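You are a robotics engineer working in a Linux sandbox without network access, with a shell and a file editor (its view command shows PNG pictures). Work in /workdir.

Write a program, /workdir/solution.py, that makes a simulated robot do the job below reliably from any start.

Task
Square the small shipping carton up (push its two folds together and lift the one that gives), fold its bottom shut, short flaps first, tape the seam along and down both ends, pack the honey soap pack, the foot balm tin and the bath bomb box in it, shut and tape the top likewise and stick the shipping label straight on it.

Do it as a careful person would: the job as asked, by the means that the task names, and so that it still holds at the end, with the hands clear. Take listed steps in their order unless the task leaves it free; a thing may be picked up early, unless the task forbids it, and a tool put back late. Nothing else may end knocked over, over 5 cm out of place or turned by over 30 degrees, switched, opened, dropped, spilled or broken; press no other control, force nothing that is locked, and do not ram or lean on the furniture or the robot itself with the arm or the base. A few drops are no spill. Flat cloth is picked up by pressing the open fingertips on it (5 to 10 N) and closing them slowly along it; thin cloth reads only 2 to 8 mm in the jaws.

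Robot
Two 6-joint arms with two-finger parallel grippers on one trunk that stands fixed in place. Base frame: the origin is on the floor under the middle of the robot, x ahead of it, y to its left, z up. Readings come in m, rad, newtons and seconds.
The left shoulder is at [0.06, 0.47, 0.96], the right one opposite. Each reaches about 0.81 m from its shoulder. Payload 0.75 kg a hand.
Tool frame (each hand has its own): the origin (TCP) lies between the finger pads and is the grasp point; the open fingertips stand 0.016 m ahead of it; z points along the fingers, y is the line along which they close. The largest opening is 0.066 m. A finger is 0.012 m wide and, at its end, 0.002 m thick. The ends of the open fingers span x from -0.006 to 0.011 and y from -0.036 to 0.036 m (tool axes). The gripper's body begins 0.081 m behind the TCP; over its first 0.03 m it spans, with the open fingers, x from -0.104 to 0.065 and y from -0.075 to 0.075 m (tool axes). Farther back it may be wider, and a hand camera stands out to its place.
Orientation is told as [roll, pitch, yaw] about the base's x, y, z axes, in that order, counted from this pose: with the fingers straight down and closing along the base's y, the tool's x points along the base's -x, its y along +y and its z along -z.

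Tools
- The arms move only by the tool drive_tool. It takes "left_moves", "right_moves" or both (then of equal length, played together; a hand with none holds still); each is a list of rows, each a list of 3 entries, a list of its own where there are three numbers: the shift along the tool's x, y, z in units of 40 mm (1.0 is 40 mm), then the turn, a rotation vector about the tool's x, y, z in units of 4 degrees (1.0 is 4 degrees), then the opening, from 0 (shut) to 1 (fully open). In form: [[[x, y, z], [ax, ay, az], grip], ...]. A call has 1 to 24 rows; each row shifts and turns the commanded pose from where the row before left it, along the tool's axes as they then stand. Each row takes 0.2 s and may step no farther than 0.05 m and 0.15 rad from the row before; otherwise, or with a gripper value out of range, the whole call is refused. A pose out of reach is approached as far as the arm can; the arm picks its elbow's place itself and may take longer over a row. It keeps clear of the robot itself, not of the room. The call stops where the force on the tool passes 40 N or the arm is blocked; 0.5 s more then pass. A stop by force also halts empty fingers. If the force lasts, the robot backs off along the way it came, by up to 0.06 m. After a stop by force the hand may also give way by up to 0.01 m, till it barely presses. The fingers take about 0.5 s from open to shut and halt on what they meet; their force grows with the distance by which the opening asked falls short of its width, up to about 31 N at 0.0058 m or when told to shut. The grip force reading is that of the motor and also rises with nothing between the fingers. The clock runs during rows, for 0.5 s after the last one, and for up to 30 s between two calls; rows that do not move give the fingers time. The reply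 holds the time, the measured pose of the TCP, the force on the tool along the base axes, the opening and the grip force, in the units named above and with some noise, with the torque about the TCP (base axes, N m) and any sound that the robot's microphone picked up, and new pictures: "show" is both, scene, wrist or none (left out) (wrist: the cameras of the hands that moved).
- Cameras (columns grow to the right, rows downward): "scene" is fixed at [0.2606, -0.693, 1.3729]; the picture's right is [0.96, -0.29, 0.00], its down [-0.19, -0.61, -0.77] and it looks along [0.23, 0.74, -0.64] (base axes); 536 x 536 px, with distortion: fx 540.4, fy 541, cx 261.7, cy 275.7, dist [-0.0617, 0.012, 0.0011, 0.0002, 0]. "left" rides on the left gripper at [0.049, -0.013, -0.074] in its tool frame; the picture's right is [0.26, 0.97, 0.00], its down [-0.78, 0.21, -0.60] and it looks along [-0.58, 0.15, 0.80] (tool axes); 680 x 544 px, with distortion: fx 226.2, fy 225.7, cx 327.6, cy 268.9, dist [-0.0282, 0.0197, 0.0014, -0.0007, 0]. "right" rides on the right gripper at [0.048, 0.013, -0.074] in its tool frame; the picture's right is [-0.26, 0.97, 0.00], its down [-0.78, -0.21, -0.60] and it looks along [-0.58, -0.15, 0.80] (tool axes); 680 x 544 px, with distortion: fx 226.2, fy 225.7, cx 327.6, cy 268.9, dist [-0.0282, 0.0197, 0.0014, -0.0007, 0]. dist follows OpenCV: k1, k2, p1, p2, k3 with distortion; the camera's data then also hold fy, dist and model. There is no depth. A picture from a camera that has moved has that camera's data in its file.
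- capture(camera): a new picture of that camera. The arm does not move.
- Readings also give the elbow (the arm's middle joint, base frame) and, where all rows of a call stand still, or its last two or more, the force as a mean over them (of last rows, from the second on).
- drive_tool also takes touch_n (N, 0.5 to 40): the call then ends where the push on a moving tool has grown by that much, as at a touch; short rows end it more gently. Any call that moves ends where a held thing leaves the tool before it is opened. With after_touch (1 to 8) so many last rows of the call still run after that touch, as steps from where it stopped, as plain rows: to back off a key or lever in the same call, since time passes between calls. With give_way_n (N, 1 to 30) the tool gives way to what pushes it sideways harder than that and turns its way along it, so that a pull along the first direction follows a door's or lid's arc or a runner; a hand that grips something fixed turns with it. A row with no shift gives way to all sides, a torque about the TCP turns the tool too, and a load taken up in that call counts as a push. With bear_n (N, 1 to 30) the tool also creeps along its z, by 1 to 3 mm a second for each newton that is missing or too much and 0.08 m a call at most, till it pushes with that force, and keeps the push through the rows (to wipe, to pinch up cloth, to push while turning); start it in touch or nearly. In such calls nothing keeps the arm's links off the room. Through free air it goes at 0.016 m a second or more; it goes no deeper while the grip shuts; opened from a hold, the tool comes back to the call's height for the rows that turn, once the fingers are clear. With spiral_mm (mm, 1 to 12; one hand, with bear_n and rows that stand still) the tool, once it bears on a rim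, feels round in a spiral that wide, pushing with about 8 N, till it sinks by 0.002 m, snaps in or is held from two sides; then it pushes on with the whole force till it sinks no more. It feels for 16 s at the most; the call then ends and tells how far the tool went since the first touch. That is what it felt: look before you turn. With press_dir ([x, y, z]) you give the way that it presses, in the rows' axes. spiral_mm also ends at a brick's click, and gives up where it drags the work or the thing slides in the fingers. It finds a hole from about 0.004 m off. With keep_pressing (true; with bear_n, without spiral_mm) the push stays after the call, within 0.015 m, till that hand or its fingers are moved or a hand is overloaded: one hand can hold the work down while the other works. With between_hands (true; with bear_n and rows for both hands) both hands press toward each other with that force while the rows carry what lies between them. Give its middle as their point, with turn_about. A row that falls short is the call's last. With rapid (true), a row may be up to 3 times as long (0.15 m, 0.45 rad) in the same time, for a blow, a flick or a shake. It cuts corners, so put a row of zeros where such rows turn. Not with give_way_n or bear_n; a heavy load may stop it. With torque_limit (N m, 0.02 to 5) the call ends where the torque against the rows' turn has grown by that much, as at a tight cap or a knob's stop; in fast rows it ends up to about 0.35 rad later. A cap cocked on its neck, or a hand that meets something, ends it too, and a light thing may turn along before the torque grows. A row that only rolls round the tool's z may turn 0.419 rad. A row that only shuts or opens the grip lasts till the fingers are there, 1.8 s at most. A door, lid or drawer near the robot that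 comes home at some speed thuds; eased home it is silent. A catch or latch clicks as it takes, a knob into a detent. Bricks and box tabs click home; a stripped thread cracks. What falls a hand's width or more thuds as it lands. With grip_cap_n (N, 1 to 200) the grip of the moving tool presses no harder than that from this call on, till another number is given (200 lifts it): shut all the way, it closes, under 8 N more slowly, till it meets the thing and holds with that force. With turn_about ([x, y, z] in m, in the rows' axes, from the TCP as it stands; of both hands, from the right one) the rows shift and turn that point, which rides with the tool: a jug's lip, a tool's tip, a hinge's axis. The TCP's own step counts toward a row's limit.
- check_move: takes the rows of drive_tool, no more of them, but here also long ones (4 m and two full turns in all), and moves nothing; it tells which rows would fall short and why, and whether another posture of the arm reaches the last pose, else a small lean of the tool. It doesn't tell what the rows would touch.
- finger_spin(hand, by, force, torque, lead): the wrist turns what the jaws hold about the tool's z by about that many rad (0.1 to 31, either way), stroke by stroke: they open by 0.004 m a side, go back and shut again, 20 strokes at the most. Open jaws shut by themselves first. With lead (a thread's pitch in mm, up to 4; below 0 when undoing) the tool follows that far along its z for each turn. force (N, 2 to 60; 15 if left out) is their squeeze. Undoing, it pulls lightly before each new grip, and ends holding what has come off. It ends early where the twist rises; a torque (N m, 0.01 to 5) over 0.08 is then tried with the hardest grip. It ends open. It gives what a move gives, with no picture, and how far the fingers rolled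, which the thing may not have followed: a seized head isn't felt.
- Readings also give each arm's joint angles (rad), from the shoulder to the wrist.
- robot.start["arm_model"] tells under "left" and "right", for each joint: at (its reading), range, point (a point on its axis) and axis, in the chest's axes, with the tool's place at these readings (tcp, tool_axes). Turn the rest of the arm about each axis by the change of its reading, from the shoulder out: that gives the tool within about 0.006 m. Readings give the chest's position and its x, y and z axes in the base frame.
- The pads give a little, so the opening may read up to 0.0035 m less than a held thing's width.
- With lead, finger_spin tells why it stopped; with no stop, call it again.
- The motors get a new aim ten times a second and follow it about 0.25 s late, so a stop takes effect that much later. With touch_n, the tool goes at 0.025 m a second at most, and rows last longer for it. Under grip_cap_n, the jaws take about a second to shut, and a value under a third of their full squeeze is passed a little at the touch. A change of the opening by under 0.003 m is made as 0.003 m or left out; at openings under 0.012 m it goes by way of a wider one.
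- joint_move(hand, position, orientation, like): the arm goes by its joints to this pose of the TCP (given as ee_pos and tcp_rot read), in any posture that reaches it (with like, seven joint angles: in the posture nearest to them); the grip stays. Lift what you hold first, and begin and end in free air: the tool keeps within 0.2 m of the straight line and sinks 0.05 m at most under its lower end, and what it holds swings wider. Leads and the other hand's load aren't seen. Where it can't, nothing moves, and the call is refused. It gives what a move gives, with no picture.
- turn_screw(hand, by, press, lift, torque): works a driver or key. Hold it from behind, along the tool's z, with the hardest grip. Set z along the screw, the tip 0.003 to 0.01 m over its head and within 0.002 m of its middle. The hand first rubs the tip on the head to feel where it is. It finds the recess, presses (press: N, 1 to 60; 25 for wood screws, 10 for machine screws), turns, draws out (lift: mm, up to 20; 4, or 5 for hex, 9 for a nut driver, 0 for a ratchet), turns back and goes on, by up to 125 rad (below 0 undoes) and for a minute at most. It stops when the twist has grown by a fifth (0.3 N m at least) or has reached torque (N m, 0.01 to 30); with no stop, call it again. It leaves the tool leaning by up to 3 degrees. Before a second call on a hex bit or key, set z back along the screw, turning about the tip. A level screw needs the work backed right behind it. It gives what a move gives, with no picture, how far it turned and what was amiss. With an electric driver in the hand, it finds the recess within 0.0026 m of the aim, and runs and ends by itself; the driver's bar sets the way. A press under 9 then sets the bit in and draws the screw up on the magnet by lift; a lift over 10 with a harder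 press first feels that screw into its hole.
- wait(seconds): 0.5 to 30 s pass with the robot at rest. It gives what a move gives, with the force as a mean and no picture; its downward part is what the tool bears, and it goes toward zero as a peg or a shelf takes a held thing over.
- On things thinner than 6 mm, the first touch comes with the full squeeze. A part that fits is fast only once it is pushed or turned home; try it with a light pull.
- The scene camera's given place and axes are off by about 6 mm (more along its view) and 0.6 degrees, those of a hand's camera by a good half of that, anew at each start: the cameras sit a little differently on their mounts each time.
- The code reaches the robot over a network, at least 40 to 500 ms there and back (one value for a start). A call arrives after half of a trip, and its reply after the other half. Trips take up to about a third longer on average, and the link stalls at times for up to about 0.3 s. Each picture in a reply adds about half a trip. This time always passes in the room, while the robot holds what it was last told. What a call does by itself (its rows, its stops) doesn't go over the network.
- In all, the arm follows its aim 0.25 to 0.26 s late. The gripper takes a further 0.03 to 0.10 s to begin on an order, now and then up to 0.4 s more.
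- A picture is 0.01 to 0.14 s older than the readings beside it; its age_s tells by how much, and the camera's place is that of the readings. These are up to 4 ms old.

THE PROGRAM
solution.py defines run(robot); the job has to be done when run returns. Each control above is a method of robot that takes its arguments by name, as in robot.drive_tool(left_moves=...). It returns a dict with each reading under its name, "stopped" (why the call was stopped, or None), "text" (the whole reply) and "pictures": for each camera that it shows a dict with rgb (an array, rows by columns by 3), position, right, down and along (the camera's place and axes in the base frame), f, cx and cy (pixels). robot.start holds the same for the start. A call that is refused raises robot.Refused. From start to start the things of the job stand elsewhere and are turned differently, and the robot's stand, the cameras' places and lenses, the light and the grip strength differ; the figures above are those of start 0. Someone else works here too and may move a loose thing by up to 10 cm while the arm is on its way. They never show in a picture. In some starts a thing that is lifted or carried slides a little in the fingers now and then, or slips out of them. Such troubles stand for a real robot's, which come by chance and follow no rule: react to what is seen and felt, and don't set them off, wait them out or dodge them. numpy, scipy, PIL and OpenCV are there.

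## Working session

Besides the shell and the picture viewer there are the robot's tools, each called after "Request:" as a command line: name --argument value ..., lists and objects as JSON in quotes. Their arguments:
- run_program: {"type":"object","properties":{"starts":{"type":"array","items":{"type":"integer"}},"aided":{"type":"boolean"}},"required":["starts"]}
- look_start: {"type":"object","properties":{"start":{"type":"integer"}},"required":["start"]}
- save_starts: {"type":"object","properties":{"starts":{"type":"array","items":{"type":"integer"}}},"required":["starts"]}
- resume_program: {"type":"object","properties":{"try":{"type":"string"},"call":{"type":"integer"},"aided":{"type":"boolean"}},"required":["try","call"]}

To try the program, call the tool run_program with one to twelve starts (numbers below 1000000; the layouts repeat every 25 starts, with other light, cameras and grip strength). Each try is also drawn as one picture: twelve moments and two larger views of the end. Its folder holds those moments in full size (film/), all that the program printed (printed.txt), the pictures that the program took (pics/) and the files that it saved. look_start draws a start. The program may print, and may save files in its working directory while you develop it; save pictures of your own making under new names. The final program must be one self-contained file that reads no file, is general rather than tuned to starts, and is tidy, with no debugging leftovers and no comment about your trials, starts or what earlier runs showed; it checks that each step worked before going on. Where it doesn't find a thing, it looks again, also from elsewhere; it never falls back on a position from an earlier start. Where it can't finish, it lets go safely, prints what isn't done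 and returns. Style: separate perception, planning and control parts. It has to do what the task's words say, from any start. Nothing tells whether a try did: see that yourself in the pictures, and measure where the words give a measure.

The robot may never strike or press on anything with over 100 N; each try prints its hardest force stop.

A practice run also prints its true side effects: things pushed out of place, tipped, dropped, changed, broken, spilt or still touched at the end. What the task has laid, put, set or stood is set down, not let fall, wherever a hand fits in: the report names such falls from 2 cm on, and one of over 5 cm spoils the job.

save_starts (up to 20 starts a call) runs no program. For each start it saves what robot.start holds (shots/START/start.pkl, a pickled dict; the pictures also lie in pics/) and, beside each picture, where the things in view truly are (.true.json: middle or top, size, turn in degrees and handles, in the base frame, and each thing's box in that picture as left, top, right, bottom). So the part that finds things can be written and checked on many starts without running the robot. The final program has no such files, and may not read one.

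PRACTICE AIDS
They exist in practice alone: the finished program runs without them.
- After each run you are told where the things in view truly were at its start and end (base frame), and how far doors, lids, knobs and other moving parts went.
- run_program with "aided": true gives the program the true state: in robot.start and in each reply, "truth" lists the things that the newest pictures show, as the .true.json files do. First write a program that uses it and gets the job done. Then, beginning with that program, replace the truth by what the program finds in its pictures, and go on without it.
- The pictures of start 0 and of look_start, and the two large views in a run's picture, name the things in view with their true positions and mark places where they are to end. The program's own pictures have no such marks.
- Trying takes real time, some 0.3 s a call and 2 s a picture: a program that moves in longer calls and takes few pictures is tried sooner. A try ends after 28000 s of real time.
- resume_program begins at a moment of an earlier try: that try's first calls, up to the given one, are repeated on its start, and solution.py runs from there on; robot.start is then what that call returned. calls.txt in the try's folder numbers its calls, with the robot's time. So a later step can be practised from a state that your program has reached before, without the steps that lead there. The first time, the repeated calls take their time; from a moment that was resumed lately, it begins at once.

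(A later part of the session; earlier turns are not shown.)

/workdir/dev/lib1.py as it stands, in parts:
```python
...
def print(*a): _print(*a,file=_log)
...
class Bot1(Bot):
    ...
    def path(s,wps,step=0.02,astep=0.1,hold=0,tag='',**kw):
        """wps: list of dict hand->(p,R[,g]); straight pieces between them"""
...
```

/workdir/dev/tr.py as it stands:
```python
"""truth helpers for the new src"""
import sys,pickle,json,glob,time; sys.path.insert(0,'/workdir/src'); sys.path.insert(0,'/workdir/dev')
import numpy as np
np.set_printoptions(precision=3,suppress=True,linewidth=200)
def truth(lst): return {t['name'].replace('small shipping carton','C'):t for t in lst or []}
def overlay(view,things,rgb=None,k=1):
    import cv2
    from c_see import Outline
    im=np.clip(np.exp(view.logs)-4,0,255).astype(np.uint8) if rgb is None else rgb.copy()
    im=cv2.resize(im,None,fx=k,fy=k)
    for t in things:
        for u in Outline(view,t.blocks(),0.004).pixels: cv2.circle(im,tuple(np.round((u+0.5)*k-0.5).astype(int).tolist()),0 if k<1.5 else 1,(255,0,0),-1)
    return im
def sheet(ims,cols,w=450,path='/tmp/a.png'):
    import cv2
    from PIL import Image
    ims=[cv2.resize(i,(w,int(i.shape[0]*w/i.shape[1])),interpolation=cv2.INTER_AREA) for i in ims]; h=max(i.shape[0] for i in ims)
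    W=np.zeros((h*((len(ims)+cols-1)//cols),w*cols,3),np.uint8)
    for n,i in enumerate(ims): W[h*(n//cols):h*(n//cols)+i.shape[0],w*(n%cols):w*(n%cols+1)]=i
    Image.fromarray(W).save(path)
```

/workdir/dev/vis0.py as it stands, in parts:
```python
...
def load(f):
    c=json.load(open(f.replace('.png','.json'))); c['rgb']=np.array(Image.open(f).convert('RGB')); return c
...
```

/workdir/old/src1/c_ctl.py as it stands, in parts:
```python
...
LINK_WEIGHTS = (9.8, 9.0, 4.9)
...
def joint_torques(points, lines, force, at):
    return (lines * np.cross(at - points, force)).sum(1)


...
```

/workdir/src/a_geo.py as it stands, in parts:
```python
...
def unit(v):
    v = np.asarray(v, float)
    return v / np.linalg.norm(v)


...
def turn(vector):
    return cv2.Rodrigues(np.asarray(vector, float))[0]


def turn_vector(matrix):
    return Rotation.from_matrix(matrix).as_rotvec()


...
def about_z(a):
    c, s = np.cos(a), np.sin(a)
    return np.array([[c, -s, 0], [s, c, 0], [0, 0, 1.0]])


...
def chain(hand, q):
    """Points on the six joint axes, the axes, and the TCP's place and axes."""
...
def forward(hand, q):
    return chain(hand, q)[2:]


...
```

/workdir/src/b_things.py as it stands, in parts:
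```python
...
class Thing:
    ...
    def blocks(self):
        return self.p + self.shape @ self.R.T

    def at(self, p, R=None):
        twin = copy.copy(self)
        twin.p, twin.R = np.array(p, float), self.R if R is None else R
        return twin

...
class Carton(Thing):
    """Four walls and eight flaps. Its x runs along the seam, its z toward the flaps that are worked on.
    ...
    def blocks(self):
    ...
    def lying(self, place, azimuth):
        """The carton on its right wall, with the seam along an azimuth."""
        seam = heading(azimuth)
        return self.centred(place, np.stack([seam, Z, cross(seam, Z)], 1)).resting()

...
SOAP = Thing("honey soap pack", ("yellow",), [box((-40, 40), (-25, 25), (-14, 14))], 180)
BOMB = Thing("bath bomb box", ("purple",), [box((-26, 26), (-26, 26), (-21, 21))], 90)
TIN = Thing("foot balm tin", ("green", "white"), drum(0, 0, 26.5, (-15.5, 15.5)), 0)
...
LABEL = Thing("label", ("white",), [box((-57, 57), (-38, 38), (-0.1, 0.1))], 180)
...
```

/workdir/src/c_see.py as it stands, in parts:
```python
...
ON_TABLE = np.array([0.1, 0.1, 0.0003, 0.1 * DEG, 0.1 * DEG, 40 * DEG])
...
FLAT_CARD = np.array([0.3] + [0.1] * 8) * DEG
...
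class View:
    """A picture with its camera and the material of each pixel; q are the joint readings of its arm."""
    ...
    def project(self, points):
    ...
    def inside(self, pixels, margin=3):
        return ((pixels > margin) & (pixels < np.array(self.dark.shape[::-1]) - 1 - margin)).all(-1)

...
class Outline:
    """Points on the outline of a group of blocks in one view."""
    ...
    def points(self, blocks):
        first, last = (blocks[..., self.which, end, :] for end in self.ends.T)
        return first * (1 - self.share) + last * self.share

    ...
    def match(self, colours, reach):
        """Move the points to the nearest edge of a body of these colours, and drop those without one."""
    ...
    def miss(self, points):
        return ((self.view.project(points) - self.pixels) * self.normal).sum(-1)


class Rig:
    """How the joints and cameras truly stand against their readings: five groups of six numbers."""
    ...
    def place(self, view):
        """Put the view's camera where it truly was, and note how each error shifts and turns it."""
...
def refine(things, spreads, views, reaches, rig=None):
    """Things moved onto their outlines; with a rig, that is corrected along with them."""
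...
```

```bash
cat > /tmp/c2.py <<'E'
import sys; sys.path.insert(0,'/workdir/dev')
from tr import *
from c_see import *
ims=[]
for s in (2,4,20):
    T0,out=pickle.load(open(f'/workdir/runs/053_start{s}/cal.pkl','rb')); T=truth(T0)
    for o in out[1:]: T.update(truth(o[3]))
    rig=Rig(); V=[rig.place(View(o[0],o[2],o[1])) for o in out]
    c=T['C']; ct=Carton().lying(np.zeros(3),c['yaw']); ct=ct.at(np.r_[c['centre'][:2],ct.p[2]]+0*Z)
    th=[ct]+[b.at(T[k]['centre'],about_z((T[k]['yaw']+a)*DEG)) for b,k,a in ((SOAP,'honey soap pack',0),(BOMB,'bath bomb box',0),(TIN,'foot balm tin',0),(LABEL,'shipping label',90))]
    for name,sp in (('fixed',np.array([1e-4]*3+[1e-3]*3)),('free',ON_TABLE)):
        rig=Rig(); [rig.place(v) for v in V]
        t2=refine(th,[np.r_[sp,FLAT_CARD]]+[sp]*4,V,(30,24,18,12,8,5,3,3,3),rig)
        o=''
        for t in t2:
            for cam in ('left','right','scene'):
                m=[]
                for v in V:
                    if v.camera==cam:
                        ol=Outline(v,t.blocks()); ol.match(t.colours,4); m.append(ol.miss(ol.points(t.blocks())))
                m=np.concatenate(m); o+=' %+.1f/%.2f'%(np.mean(m),np.std(m)) if len(m) else ' -'
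            o+=' |'
        print(s,name,o); print('    ',(rig.errors.reshape(5,6)[[0,2]]/DEG).round(2).tolist(),(rig.errors.reshape(5,6)[[1,3,4],:3]*1e3).round(1).tolist(),(t2[0].p-th[0].p)*1e3)
    n=0
    for v in V:
        u=v.project(t2[1].p)
        if v.inside(u,50) and n<4 and v.masks['yellow'][int(u[1]),int(u[0])]:
            n+=1; u=(u*3).astype(int); ims.append(overlay(v,t2,k=3)[u[1]-130:u[1]+130,u[0]-130:u[0]+130])
sheet(ims,6,260)
E
cd /tmp && python3 c2.py
```

```text
2 fixed  +0.2/0.73 +0.1/0.68 +0.1/0.51 | +3.0/1.60 +2.3/0.68 +1.8/0.68 | +1.2/1.32 +1.0/0.86 +0.8/0.87 | -0.3/1.28 +0.7/1.31 +0.4/1.51 | -0.5/1.03 -0.4/0.60 -0.4/0.36 |
     [[0.0, -0.16, 0.2, 0.48, -0.53, -0.43], [-0.89, 0.1, -0.2, 2.1, 1.14, -0.64]] [[-1.3, 0.6, -5.6], [-0.5, 2.6, 3.8], [0.6, -0.4, 4.1]] [ 0.078 -0.171 -0.092]
2 free  +0.1/0.73 +0.0/0.66 +0.1/0.51 | +0.7/2.07 +2.2/1.35 +1.7/1.69 | +0.9/1.36 +1.0/0.86 +0.7/0.62 | -0.3/1.31 +0.7/1.38 +0.3/1.51 | -0.5/0.96 -0.4/0.53 -0.4/0.27 |
     [[-0.03, -0.15, 0.15, 0.46, -0.54, -0.43], [-0.95, 0.05, -0.21, 2.08, 1.14, -0.66]] [[-1.5, 0.4, -5.7], [-0.4, 2.6, 4.2], [1.0, -0.7, 3.5]] [ 0.983 -0.502 -0.256]
4 fixed  +0.2/1.10 -0.1/0.80 +0.1/0.59 | +1.3/2.99 +2.4/0.76 +1.3/0.65 | +0.4/1.69 +1.1/1.26 +0.5/0.48 | +0.5/1.76 +0.8/1.36 +1.5/1.75 | -0.2/2.72 -0.8/0.70 -0.5/0.32 |
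     [[-0.36, -0.26, 0.02, 2.64, -1.23, 2.92], [0.42, 0.37, -0.42, -1.6, 0.64, 3.44]] [[1.5, 0.1, 0.2], [-0.8, -2.4, 1.3], [3.3, 2.8, -1.0]] [-0.054 -0.19  -0.036]
4 free  +0.1/0.89 -0.1/0.73 +0.0/0.53 | +1.3/2.58 +1.8/1.79 +1.3/2.54 | +0.5/1.35 +1.1/1.14 +0.4/0.47 | +0.3/1.39 +0.8/1.29 +1.4/1.78 | -0.7/1.80 -0.8/0.61 -0.6/0.43 |
     [[-0.14, 0.12, -0.82, 2.48, -1.27, 2.59], [-0.38, 0.21, -0.19, -1.67, 0.64, 3.31]] [[0.7, -0.8, 3.6], [-1.5, -2.2, 0.6], [4.2, -2.0, -1.3]] [ 2.753 -6.938 -0.101]
20 fixed  +0.3/1.07 +0.1/1.14 +0.3/0.62 | +2.3/0.93 +2.3/0.94 +1.5/1.14 | +1.1/1.46 +1.0/1.19 +1.0/0.42 | +0.0/1.42 +0.7/1.65 -0.1/1.89 | -0.3/0.93 -0.2/0.78 -0.6/0.56 |
     [[1.37, -0.35, 0.22, -1.76, -2.26, -0.69], [1.56, 0.08, 0.13, -3.51, -1.22, -0.85]] [[0.9, 3.5, -3.6], [0.2, 1.1, 5.4], [6.8, -2.4, -8.4]] [ 0.402 -0.147  0.005]
20 free  +0.1/0.82 +0.1/0.70 +0.1/0.59 | +1.6/1.73 +2.0/1.35 +1.4/1.49 | +1.2/1.13 +1.0/0.78 +0.9/0.51 | -0.1/1.41 +0.6/1.61 -0.2/1.90 | -0.5/0.86 -0.3/0.56 -0.7/0.32 |
     [[1.04, 0.17, -0.66, -1.9, -2.29, -1.09], [1.02, 0.19, -0.4, -3.7, -1.27, -1.05]] [[-0.3, 1.5, -2.1], [0.2, -0.4, 8.2], [3.1, -4.9, -9.8]] [ 8.922 -2.687  0.179]
```

View /tmp/a.png

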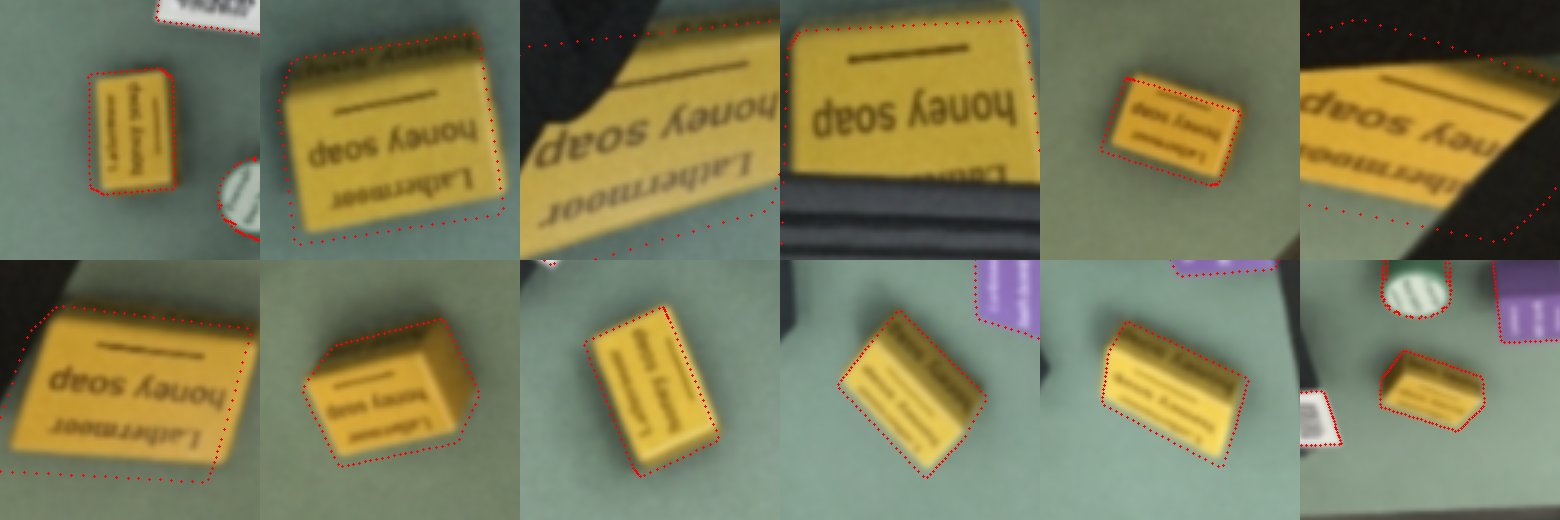

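```bash
cat > /tmp/v5.py <<'E'
import sys,pickle; sys.path.insert(0,'/workdir/dev')
from lib3 import *
from builtins import print
np.set_printoptions(precision=2,suppress=True,linewidth=220)
res=pickle.load(open('/tmp/pnp.pkl','rb'))
def grav(h,q):
    points,lines,p,R=chain(h,q); masses=(points[2],points[3],p-0.11*R[:,2]-0.01*R[:,0])
    return sum(joint_torques(points,lines,-w*Z,at)*(np.arange(6)<n) for w,at,n in zip(LINK_WEIGHTS,masses,(2,3,6)))
SL={'c':slice(12,18),'b':slice(18,24),'s':slice(24,36),'p':slice(36,39),'t':slice(39,41),'l':slice(41,43),'g':slice(43,49),'f':slice(49,50)}
for (s,h),D in res.items():
    if h=='scene': continue
    print(s,h)
    def pred(x,d):
        q,p0,R0,pt,Rt,H,r=d; g=grav(h,q)
        dq=x[:6]+x[12:18]*g+x[18:24]*np.tanh(g/0.05)+x[24:30]*np.sin(q)+x[30:36]*np.cos(q)+x[43:49]*q
        p,R=forward(h,q); pts,ln,p1,R1=chain(h,q+dq*DEG)
        p1=p1+unit(pts[2]-pts[1])*x[41]*1e-3+unit(pts[3]-pts[2])*x[42]*1e-3
        Q=turn(np.r_[x[39:41]*DEG,0]); p1=SHOULDER[h]+Q@(p1-SHOULDER[h])+x[36:39]*1e-3; R1=Q@R1
        pc=p1+R1@(R.T@(p0-p)+x[6:9]*1e-3); Rc=R1@turn(x[9:12]*DEG)@R.T@R0
        return np.r_[Rt.T@(pc-pt),turn_vector(Rt.T@Rc)]
    sig=np.r_[[3]*6,[4]*3,[0.4]*3,[1]*6,[1]*6,[1]*12,[8]*3,[1]*2,[5]*2,[1]*6,1]
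    for mode in ('','c','p','t','l','s','g','pt','cpt'):
        m=np.zeros(50,bool); m[:12]=True
        for k in mode: m[SL[k]]=True
        def full(y): x=np.zeros(50); x[m]=y; return x
        f=lambda y:np.concatenate([np.linalg.cholesky(d[5]).T@pred(full(y),d) for d in D]+[y/sig[m]*2])
        x=full(least_squares(f,np.zeros(m.sum()),max_nfev=6).x)
        px=np.sqrt(np.mean([(e:=pred(x,d))@d[5]@e/len(d[6]) for d in D]))
        print('  ',mode.ljust(3),'px %.2f'%px,x[:6],x[6:9],*[x[SL[k]] for k in mode if k!='s'])
E
cd /tmp && python3 v5.py
```

```text
2 left
       px 0.57 [-0.03 -0.24  0.24  0.53 -0.53 -0.32] [ 2.24 -2.17 -4.93]
   c   px 0.56 [-0.06 -0.54  1.74  0.59 -0.52 -0.38] [ 2.02 -2.3  -4.04] [-0.    0.02 -0.33  0.37  0.24  1.02]
   p   px 0.52 [ 0.05 -0.71  0.39  0.5  -0.53 -0.28] [ 2.29 -2.19 -4.36] [ 0.33  1.32 -4.45]
   t   px 0.54 [-0.1  -0.55  0.31  0.46 -0.53 -0.39] [ 2.25 -2.18 -4.57] [0.01 0.42]
   l   px 0.57 [-0.03 -0.2   0.24  0.53 -0.53 -0.33] [ 2.28 -2.14 -4.95] [ 0.78 -0.3 ]
   s   px 0.51 [ 0.09 -1.35  0.82  0.6  -0.53 -0.43] [ 2.26 -2.29 -4.32]
   g   px 0.52 [-0.33 -0.57 -0.63  0.59 -0.52 -0.41] [ 2.16 -2.27 -4.53] [ 0.26  0.67  0.57 -0.    0.26  0.  ]
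   pt  px 0.52 [ 0.02 -0.51  0.33  0.48 -0.53 -0.31] [ 2.37 -2.21 -4.65] [ 0.36  1.2  -3.98] [-0.16  0.06]
   cpt px 0.51 [ 0.03 -0.9   1.48  0.52 -0.52 -0.32] [ 2.34 -2.32 -4.41] [ 0.    0.03 -0.24  0.11  0.24  0.41] [ 0.83  1.04 -4.48] [-0.13  0.03]
2 right
       px 0.36 [-0.86 -0.05 -0.14  2.07  1.15 -0.65] [-4.06 -1.31  1.73]
   c   px 0.35 [-0.86 -0.13 -0.27  2.07  1.15 -0.64] [-4.05 -1.26  2.1 ] [ 0.   -0.    0.04  0.19 -0.15 -1.07]
   p   px 0.36 [-0.83 -0.07 -0.14  2.07  1.15 -0.63] [-4.11 -1.36  1.77] [ 0.06 -0.28 -0.12]
   t   px 0.35 [-0.87 -0.25 -0.1   2.07  1.15 -0.65] [-4.18 -1.27  1.97] [-0.05  0.11]
   l   px 0.36 [-0.86 -0.15 -0.09  2.07  1.15 -0.64] [-4.09 -1.27  1.54] [-0.74  0.26]
   s   px 0.35 [-1.25  0.41 -0.23  2.04  1.14 -0.61] [-4.01 -1.45  1.56]
   g   px 0.35 [-0.85  0.07 -0.33  2.06  1.15 -0.64] [-4.16 -1.43  1.6 ] [ 0.01 -0.08  0.02  0.01  0.07  0.  ]
   pt  px 0.35 [-0.81 -0.41 -0.02  2.08  1.15 -0.62] [-4.21 -1.3   2.22] [ 1.34 -0.21  1.49] [-0.12  0.36]
   cpt px 0.34 [-0.79 -0.94  0.04  2.09  1.15 -0.62] [-4.31 -1.3   1.8 ] [-0.    0.03  0.05  0.14 -0.12 -0.64] [2.62 0.25 0.76] [-0.15  0.44]
4 left
       px 1.05 [-0.36 -0.27 -0.01  2.67 -1.23  2.88] [-0.28  2.37 -0.61]
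   c   px 0.97 [-0.41 -1.36  1.16  2.79 -1.25  2.82] [-0.58  2.59  2.48] [-0.    0.05 -0.14  1.33  0.07 -0.45]
   p   px 0.60 [-0.63 -0.64 -0.44  2.51 -1.26  2.66] [-1.22  1.85  3.36] [-7.99  3.52 -6.34]
   t   px 0.73 [-0.6  -2.86  0.62  2.46 -1.24  2.62] [-1.16  2.14  2.57] [0.95 2.08]
   l   px 0.89 [-0.36  0.04 -0.76  2.66 -1.26  2.75] [-0.42  2.39  0.18] [-4.39 -1.81]
   s   px 0.83 [-0.09  2.79 -0.37  2.74 -1.2   2.95] [-0.66  2.57  1.76]
   g   px 0.87 [-0.89 -0.86 -0.44  2.72 -1.25  2.9 ] [-0.56  2.4   0.6 ] [ 0.52  0.68  0.4  -0.08  0.26  0.01]
   pt  px 0.50 [-0.73 -1.1  -0.38  2.41 -1.27  2.49] [-1.32  2.01  4.04] [-6.62  3.44 -1.87] [0.15 1.06]
   cpt px 0.48 [-0.75 -1.47  0.76  2.42 -1.27  2.46] [-1.5   1.95  4.11] [ 0.    0.03 -0.25  0.01  0.3   0.24] [-6.7   3.16 -2.51] [0.13 1.03]
4 right
       px 0.48 [ 0.45  0.37 -0.46 -1.66  0.66  3.51] [1.04 0.54 1.82]
   c   px 0.44 [ 0.47  0.87 -0.46 -1.68  0.66  3.5 ] [ 1.55  0.03 -0.06] [-0.   -0.02 -0.05 -0.77 -0.19 -0.25]
   p   px 0.41 [ 0.32  0.44 -0.3  -1.69  0.65  3.33] [ 1.64 -0.04  1.28] [0.82 2.3  1.01]
   t   px 0.41 [ 0.49  1.22 -0.61 -1.65  0.66  3.49] [ 1.58 -0.13  0.78] [ 0.27 -0.51]
   l   px 0.47 [ 0.46  0.31 -0.31 -1.66  0.65  3.49] [1.23 0.3  2.24] [0.91 0.75]
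   s   px 0.40 [-0.08  0.5  -0.27 -1.64  0.65  3.49] [0.97 0.13 1.25]
   g   px 0.39 [ 0.6   0.58 -0.57 -1.66  0.66  3.44] [1.09 0.19 0.64] [-0.24  0.01  0.02 -0.04 -0.03  0.03]
   pt  px 0.38 [ 0.31  0.87 -0.42 -1.66  0.65  3.35] [ 1.66 -0.37  0.77] [-0.95  2.31 -1.44] [ 0.09 -0.59]
   cpt px 0.37 [ 0.34 -0.05  0.3  -1.65  0.66  3.37] [ 1.59 -0.35 -0.43] [ 0.    0.03 -0.09 -0.31  0.01 -0.51] [ 0.72  3.02 -3.1 ] [-0.12 -0.31]
20 left
       px 1.04 [ 1.47 -0.26  0.13 -1.94 -2.29 -0.49] [-0.1   0.68 -6.17]
   c   px 0.80 [ 1.39 -2.12  3.5  -1.72 -2.25 -0.63] [ 0.2   0.7  -2.95] [ 0.    0.12 -0.63  1.38 -0.14  2.27]
   p   px 0.54 [ 0.83 -0.23 -0.71 -1.92 -2.29 -1.11] [-0.64  0.21 -1.99] [-12.26   3.24  -5.29]
   t   px 0.98 [ 1.36 -1.34  0.38 -1.97 -2.28 -0.69] [ 0.13  1.2  -4.99] [0.45 0.79]
   l   px 0.85 [ 1.44  0.17 -0.69 -1.89 -2.32 -0.68] [-0.26  0.96 -5.93] [-3.92 -2.41]
   s   px 0.75 [ 1.72  2.05 -0.57 -1.85 -2.17 -0.52] [-0.75  0.71 -4.26]
   g   px 0.78 [ 0.77 -1.51 -1.22 -1.86 -2.29 -0.53] [-0.36  0.74 -4.39] [0.66 1.74 1.05 0.02 0.55 0.04]
   pt  px 0.54 [ 0.85 -0.09 -0.73 -1.91 -2.29 -1.08] [-0.66  0.11 -2.14] [-12.39   3.38  -6.29] [-0.11 -0.18]
   cpt px 0.49 [ 0.87  0.41  0.58 -1.83 -2.28 -1.07] [-0.92 -0.07 -1.09] [ 0.    0.02 -0.35  0.84  0.52  1.58] [-12.58   4.22  -4.56] [-0.51 -0.51]
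20 right
       px 0.96 [ 1.62  0.17  0.07 -3.58 -1.23 -0.9 ] [-3.85 -1.47  3.  ]
   c   px 0.81 [ 1.67 -0.83  0.02 -3.61 -1.25 -0.83] [-4.91 -1.74  5.54] [-0.    0.06  0.1   1.31  0.28 -0.75]
   p   px 0.44 [ 1.18  0.12 -0.38 -3.73 -1.27 -0.98] [-4.84 -1.21  6.44] [-7.77  1.54 -0.23]
   t   px 0.76 [ 1.6  -1.42  0.47 -3.57 -1.24 -0.88] [-5.29 -1.64  5.16] [-0.47  0.82]
   l   px 0.83 [ 1.67  0.07 -0.16 -3.64 -1.26 -0.86] [-4.39 -1.58  2.28] [-3.69 -1.56]
   s   px 0.70 [ 1.75  0.2   0.16 -3.65 -1.29 -0.74] [-4.46 -1.91  5.49]
   g   px 0.72 [ 1.37 -0.69  0.56 -3.64 -1.27 -0.74] [-4.56 -1.84  5.95] [ 0.57  0.46  0.04 -0.   -0.02 -0.05]
   pt  px 0.41 [ 1.2  -0.21 -0.26 -3.69 -1.27 -0.93] [-5.14 -1.2   6.67] [-7.7   2.37  0.08] [-0.32  0.04]
   cpt px 0.40 [ 1.19 -0.17 -0.44 -3.68 -1.27 -0.96] [-5.05 -1.26  6.05] [-0.   -0.    0.04 -0.2  -0.35 -0.05] [-7.71  2.55 -0.32] [-0.35  0.05]
```

```bash
cd /workdir; ls; ls src dev old/src1; wc -l src/* old/src1/*
```

```text
dev
old
pics
runs
shots
solution.py
src
start0
dev:
__pycache__
layouts.py
lib0.py
lib1.py
lib2.py
lib3.py
mont.py
show.sh
tr.py
v3.py
v4.py
vis0.py

old/src1:
__pycache__
a_geo.py
b_see.py
c_ctl.py

src:
__pycache__
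a_geo.py
b_things.py
c_see.py
      0 src/__pycache__
    156 src/a_geo.py
    165 src/b_things.py
    258 src/c_see.py
      0 old/src1/__pycache__
    151 old/src1/a_geo.py
    140 old/src1/b_see.py
    156 old/src1/c_ctl.py
   1026 total
wc: old/src1/__pycache__: Is a directory
```

```bash
cd /workdir; cat src/a_geo.py src/b_things.py
```

```text
import copy
import itertools

import cv2
import numpy as np
from scipy.spatial.transform import Rotation

# ======================================================================
# Geometry and arm kinematics
# ======================================================================

X, Y, Z = np.eye(3)
DEG = np.pi / 180
HANDS = ("left", "right")
SIDE = {"left": -1, "right": 1}
SHOULDER = {"left": np.array([0.06, 0.47, 0.96]), "right": np.array([0.06, -0.47, 0.96])}
JOINT_MIN = np.array([-3.054, -1.815, 0.035, -3.054, -1.832, -3.054])
JOINT_MAX = np.array([3.054, 1.221, 3.106, 3.054, 2.199, 3.054])
UPPER_ARM = np.array([0.0596, 0.0, 0.3])
FOREARM = 0.3
HAND_LENGTH = 0.2
FINGERS_DOWN = np.diag([-1.0, 1.0, -1.0])
TIP = 0.016
OPEN = 0.066


class Failed(Exception):
    """A step of the job could not be done."""


def unit(v):
    v = np.asarray(v, float)
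    return v / np.linalg.norm(v)


def cross(a, b):
    return np.array([a[1] * b[2] - a[2] * b[1], a[2] * b[0] - a[0] * b[2], a[0] * b[1] - a[1] * b[0]])


def turn(vector):
    return cv2.Rodrigues(np.asarray(vector, float))[0]


def turn_vector(matrix):
    return Rotation.from_matrix(matrix).as_rotvec()


def about_y(a):
    c, s = np.cos(a), np.sin(a)
    return np.array([[c, 0, s], [0, 1.0, 0], [-s, 0, c]])


def about_z(a):
    c, s = np.cos(a), np.sin(a)
    return np.array([[c, -s, 0], [s, c, 0], [0, 0, 1.0]])


def heading(azimuth):
    return np.array([np.cos(azimuth * DEG), np.sin(azimuth * DEG), 0.0])


def azimuth_of(v):
    return np.arctan2(v[1], v[0]) / DEG


def wrap(angle, period=360.0):
    return (angle + period / 2) % period - period / 2


def axes(z, x):
    """Tool axes with the fingers along z and the hand camera toward x."""
    z = unit(z)
    x = unit(x - z * (x @ z))
    return np.stack([x, cross(z, x), z], 1)


def aim(azimuth, elevation, roll=0.0):
    """Tool axes pointing along an azimuth, so many degrees below the horizon."""
    return about_z(azimuth * DEG) @ about_y((90 + elevation) * DEG) @ about_z(roll * DEG)


def chain(hand, q):
    """Points on the six joint axes, the axes, and the TCP's place and axes."""
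    s = SIDE[hand]
    waist = about_z(s * q[0])
    forearm = waist @ about_y(q[1] + q[2])
    rolled = forearm @ about_z(s * q[3])
    pitched = rolled @ about_y(q[4])
    elbow = SHOULDER[hand] + waist @ about_y(q[1]) @ UPPER_ARM
    wrist = elbow + FOREARM * forearm[:, 2]
    points = np.array([SHOULDER[hand], SHOULDER[hand], elbow, wrist, wrist, wrist])
    lines = np.array([s * Z, waist[:, 1], waist[:, 1], s * forearm[:, 2], rolled[:, 1], s * pitched[:, 2]])
    return points, lines, wrist + HAND_LENGTH * pitched[:, 2], pitched @ about_z(s * q[5])


def forward(hand, q):
    return chain(hand, q)[2:]


def postures(hand, p, R):
    """All joint angles within their ranges that put the TCP at a pose."""
    s = SIDE[hand]
    w = p - HAND_LENGTH * R[:, 2] - SHOULDER[hand]
    upper, offset = np.linalg.norm(UPPER_ARM), np.arctan2(UPPER_ARM[0], UPPER_ARM[2])
    c = (w @ w - upper ** 2 - FOREARM ** 2) / (2 * upper * FOREARM)
    if abs(c) > 1:
        return []
    bend = np.arccos(c)
    waist = np.arctan2(w[1], w[0])
    shoulder = (np.arctan2(np.hypot(w[0], w[1]), w[2]) - offset
                - np.arctan2(FOREARM * np.sin(bend), upper + FOREARM * c))
    M = (about_z(waist) @ about_y(shoulder + bend + offset)).T @ R
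    found = []
    for k in (1, -1):
        q = np.array([s * waist, shoulder, bend + offset, s * np.arctan2(k * M[1, 2], k * M[0, 2]),
                      k * np.arccos(np.clip(M[2, 2], -1, 1)), s * np.arctan2(k * M[2, 1], -k * M[2, 0])])
        if (q >= JOINT_MIN).all() and (q <= JOINT_MAX).all():
            found.append(q)
    return found


def nearest_posture(hand, p, R, near):
    found = postures(hand, p, R)
    return min(found, key=lambda q: np.abs(q - near).sum()) if found else None


class Pose:
    """An aim for one hand: TCP place and axes, opening (m) and the force it is to push with."""

    def __init__(self, p, R, width=None, push=(0, 0, 0)):
        self.p, self.R = np.array(p, float), np.array(R, float)
        self.width, self.push = width, np.array(push, float)

    def but(self, shift=(0, 0, 0), width=None, push=None):
        return Pose(self.p + shift, self.R, self.width if width is None else width,
                    self.push if push is None else push)

    def back(self, distance):
        return self.but(-distance * self.R[:, 2])

    def turned(self, centre, vector, shift=(0, 0, 0)):
        Q = turn(vector)
        return Pose(centre + shift + Q @ (self.p - centre), Q @ self.R, self.width, Q @ self.push)

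    def toward(self, other, f):
        R = self.R @ turn(turn_vector(self.R.T @ other.R) * f)
        width = self.width if other.width is None else self.width + (other.width - self.width) * f
        return Pose(self.p + (other.p - self.p) * f, R, width, self.push + (other.push - self.push) * f)

    @property
    def tip(self):
        return self.p + TIP * self.R[:, 2]


def tip_at(point, R, width=None, push=(0, 0, 0)):
    return Pose(point - TIP * R[:, 2], R, width, push)
from a_geo import *

# ======================================================================
# The things of the job, as groups of blocks
# ======================================================================

TABLE = 0.74
CARD = 0.0035
LENGTH, WIDTH, FLAP = 0.22, 0.15, 0.076
RIGHT, LEFT, FAR, NEAR = range(4)
HINGE_HEIGHT = np.array([0.0505, 0.0505, 0.047, 0.047])
CORNER_SIGNS = np.array(list(itertools.product((-1.0, 1.0), repeat=3)))
BLOCK_EDGES = np.array([(a, a + bit) for a in range(8) for bit in (1, 2, 4) if not a & bit])


def block(centre, *halves):
    """The eight corners of a block with these half edges."""
    return centre + CORNER_SIGNS @ np.array(halves)


def box(x, y, z):
    """A block between these limits, given in mm."""
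    low, high = np.array([x, y, z]).T / 1000
    return block((low + high) / 2, *np.diag(high - low) / 2)


def drum(x, y, radius, z):
    """An upright cylinder made of blocks, given in mm."""
    side = radius * np.tan(np.pi / 16)
    return [box((-radius, radius), (-side, side), z) @ about_z(k * np.pi / 8) + np.array([x, y, 0]) / 1000
            for k in range(8)]


class Thing:
    """A rigid thing with its place p and axes R."""

    def __init__(self, name, colours, shape, symmetry=360):
        self.name, self.colours, self.shape, self.symmetry = name, colours, np.array(shape), symmetry
        self.p, self.R = np.zeros(3), np.eye(3)

    def blocks(self):
        return self.p + self.shape @ self.R.T

    def at(self, p, R=None):
        twin = copy.copy(self)
        twin.p, twin.R = np.array(p, float), self.R if R is None else R
        return twin

    def moved(self, step):
        return self.at(self.p + step[:3], turn(step[3:6]) @ self.R)

    def resting(self, level=TABLE):
        return self.at(self.p + (level - self.blocks()[..., 2].min()) * Z)

    def carried(self, start, end):
        """The thing after the hand that holds it has gone from one pose to another."""
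        Q = end.R @ start.R.T
        return self.at(end.p + Q @ (self.p - start.p), Q @ self.R)

    @property
    def middle(self):
        return self.p

    @property
    def top(self):
        return self.blocks()[..., 2].max()

    def centred(self, place, R=None):
        """The thing with its middle above a place of the table."""
        twin = self.at(self.p, R)
        return twin.at(twin.p + np.append(place[:2] - twin.middle[:2], 0))


class Carton(Thing):
    """Four walls and eight flaps. Its x runs along the seam, its z toward the flaps that are worked on.

    The angles, in degrees, are the fold between the right and the near wall (90: square), the upper
    flaps and the lower flaps (0: in line with their wall, 90: shut).
    """

    def __init__(self):
        super().__init__("carton", ("card", "tape"), [], 180)
        self.angles = np.array([2.0] + [0.0] * 8)

    def bent(self, index, value):
        twin = copy.copy(self)
        twin.angles = self.angles.copy()
        twin.angles[index] = value
        return twin

    def folded(self, side, angle):
        return self.bent(1 + np.asarray(side), angle)

    def flap(self, side):
        return self.angles[1 + np.asarray(side)]

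    def moved(self, step):
        return super().moved(step).bent(slice(None), self.angles + step[6:] / DEG)

    @property
    def fold(self):
        return self.angles[0]

    @property
    def across(self):
        return self.R @ heading(self.fold)

    @property
    def middle(self):
        return self.p + WIDTH / 2 * self.across

    def wall(self, side):
        """The middle of a wall's inner face, the wall's direction and its outward normal."""
        seam, across = self.R[:, 0], self.across
        place, along = ((-WIDTH * across, seam), (WIDTH * across, -seam),
                        (LENGTH * seam, across), (-LENGTH * seam, -across))[side]
        return self.middle + place / 2, along, cross(along, self.R[:, 2])

    def hinge(self, side):
        """The middle of an upper flap's hinge, the hinge's direction and the wall's outward normal."""
        place, along, out = self.wall(side)
        return place + out * CARD / 2 + HINGE_HEIGHT[side] * self.R[:, 2], along, out

    def blocks(self):
        found = np.empty((3, 4, 8, 3))
        for side in range(4):
            place, along, out = self.wall(side)
            place, half = place + out * CARD / 2, (LENGTH if side < FAR else WIDTH) / 2
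            found[0, side] = block(place, along * half, self.R[:, 2] * HINGE_HEIGHT[side], out * CARD / 2)
            for row, up in ((1, self.R[:, 2]), (2, -self.R[:, 2])):
                a = self.angles[4 * row - 3 + side] * DEG
                way = np.cos(a) * up - np.sin(a) * out
                found[row, side] = block(place + HINGE_HEIGHT[side] * up + way * FLAP / 2, along * (half - CARD),
                                         way * FLAP / 2, cross(along, way) * CARD / 2)
        return found.reshape(12, 8, 3)

    def lying(self, place, azimuth):
        """The carton on its right wall, with the seam along an azimuth."""
        seam = heading(azimuth)
        return self.centred(place, np.stack([seam, Z, cross(seam, Z)], 1)).resting()

    def standing(self, place, azimuth):
        return self.centred(place, about_z(azimuth * DEG)).resting()

    @property
    def azimuth(self):
        return azimuth_of(self.R[:, 0])


SOAP = Thing("honey soap pack", ("yellow",), [box((-40, 40), (-25, 25), (-14, 14))], 180)
BOMB = Thing("bath bomb box", ("purple",), [box((-26, 26), (-26, 26), (-21, 21))], 90)
TIN = Thing("foot balm tin", ("green", "white"), drum(0, 0, 26.5, (-15.5, 15.5)), 0)
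GOODS = (SOAP, BOMB, TIN)

# The label's x runs from its free end into the feeder.
LABEL = Thing("label", ("white",), [box((-57, 57), (-38, 38), (-0.1, 0.1))], 180)
LABEL_LEVEL = TABLE + 0.075
FEEDER = Thing("feeder", (), [box((-33, 85), (-60, 60), (-75, 0)), box((-57, 57), (-38, 38), (-1, 1))])

# The tape gun's origin is in its roller; x runs from the handle to the nose, y toward the tape roll.
GUN = Thing("tape gun", ("blue", "tape"), drum(-102, 58, 55, (-25, 25)) + [box((-295, -170), (23, 43), (-16, 16))])
GUN_NOSE = np.array([box((-50, 12), (-12, 28), (-29, 29))])

LEAFLET = Thing("leaflet", ("white", "card", "tape"),
                [block(np.array([0, 0, 0.1325]), 0.21 * Y, np.array([0.07, 0, 0.1325]), np.array([0.001, 0, -0.0005]))], 0)
```

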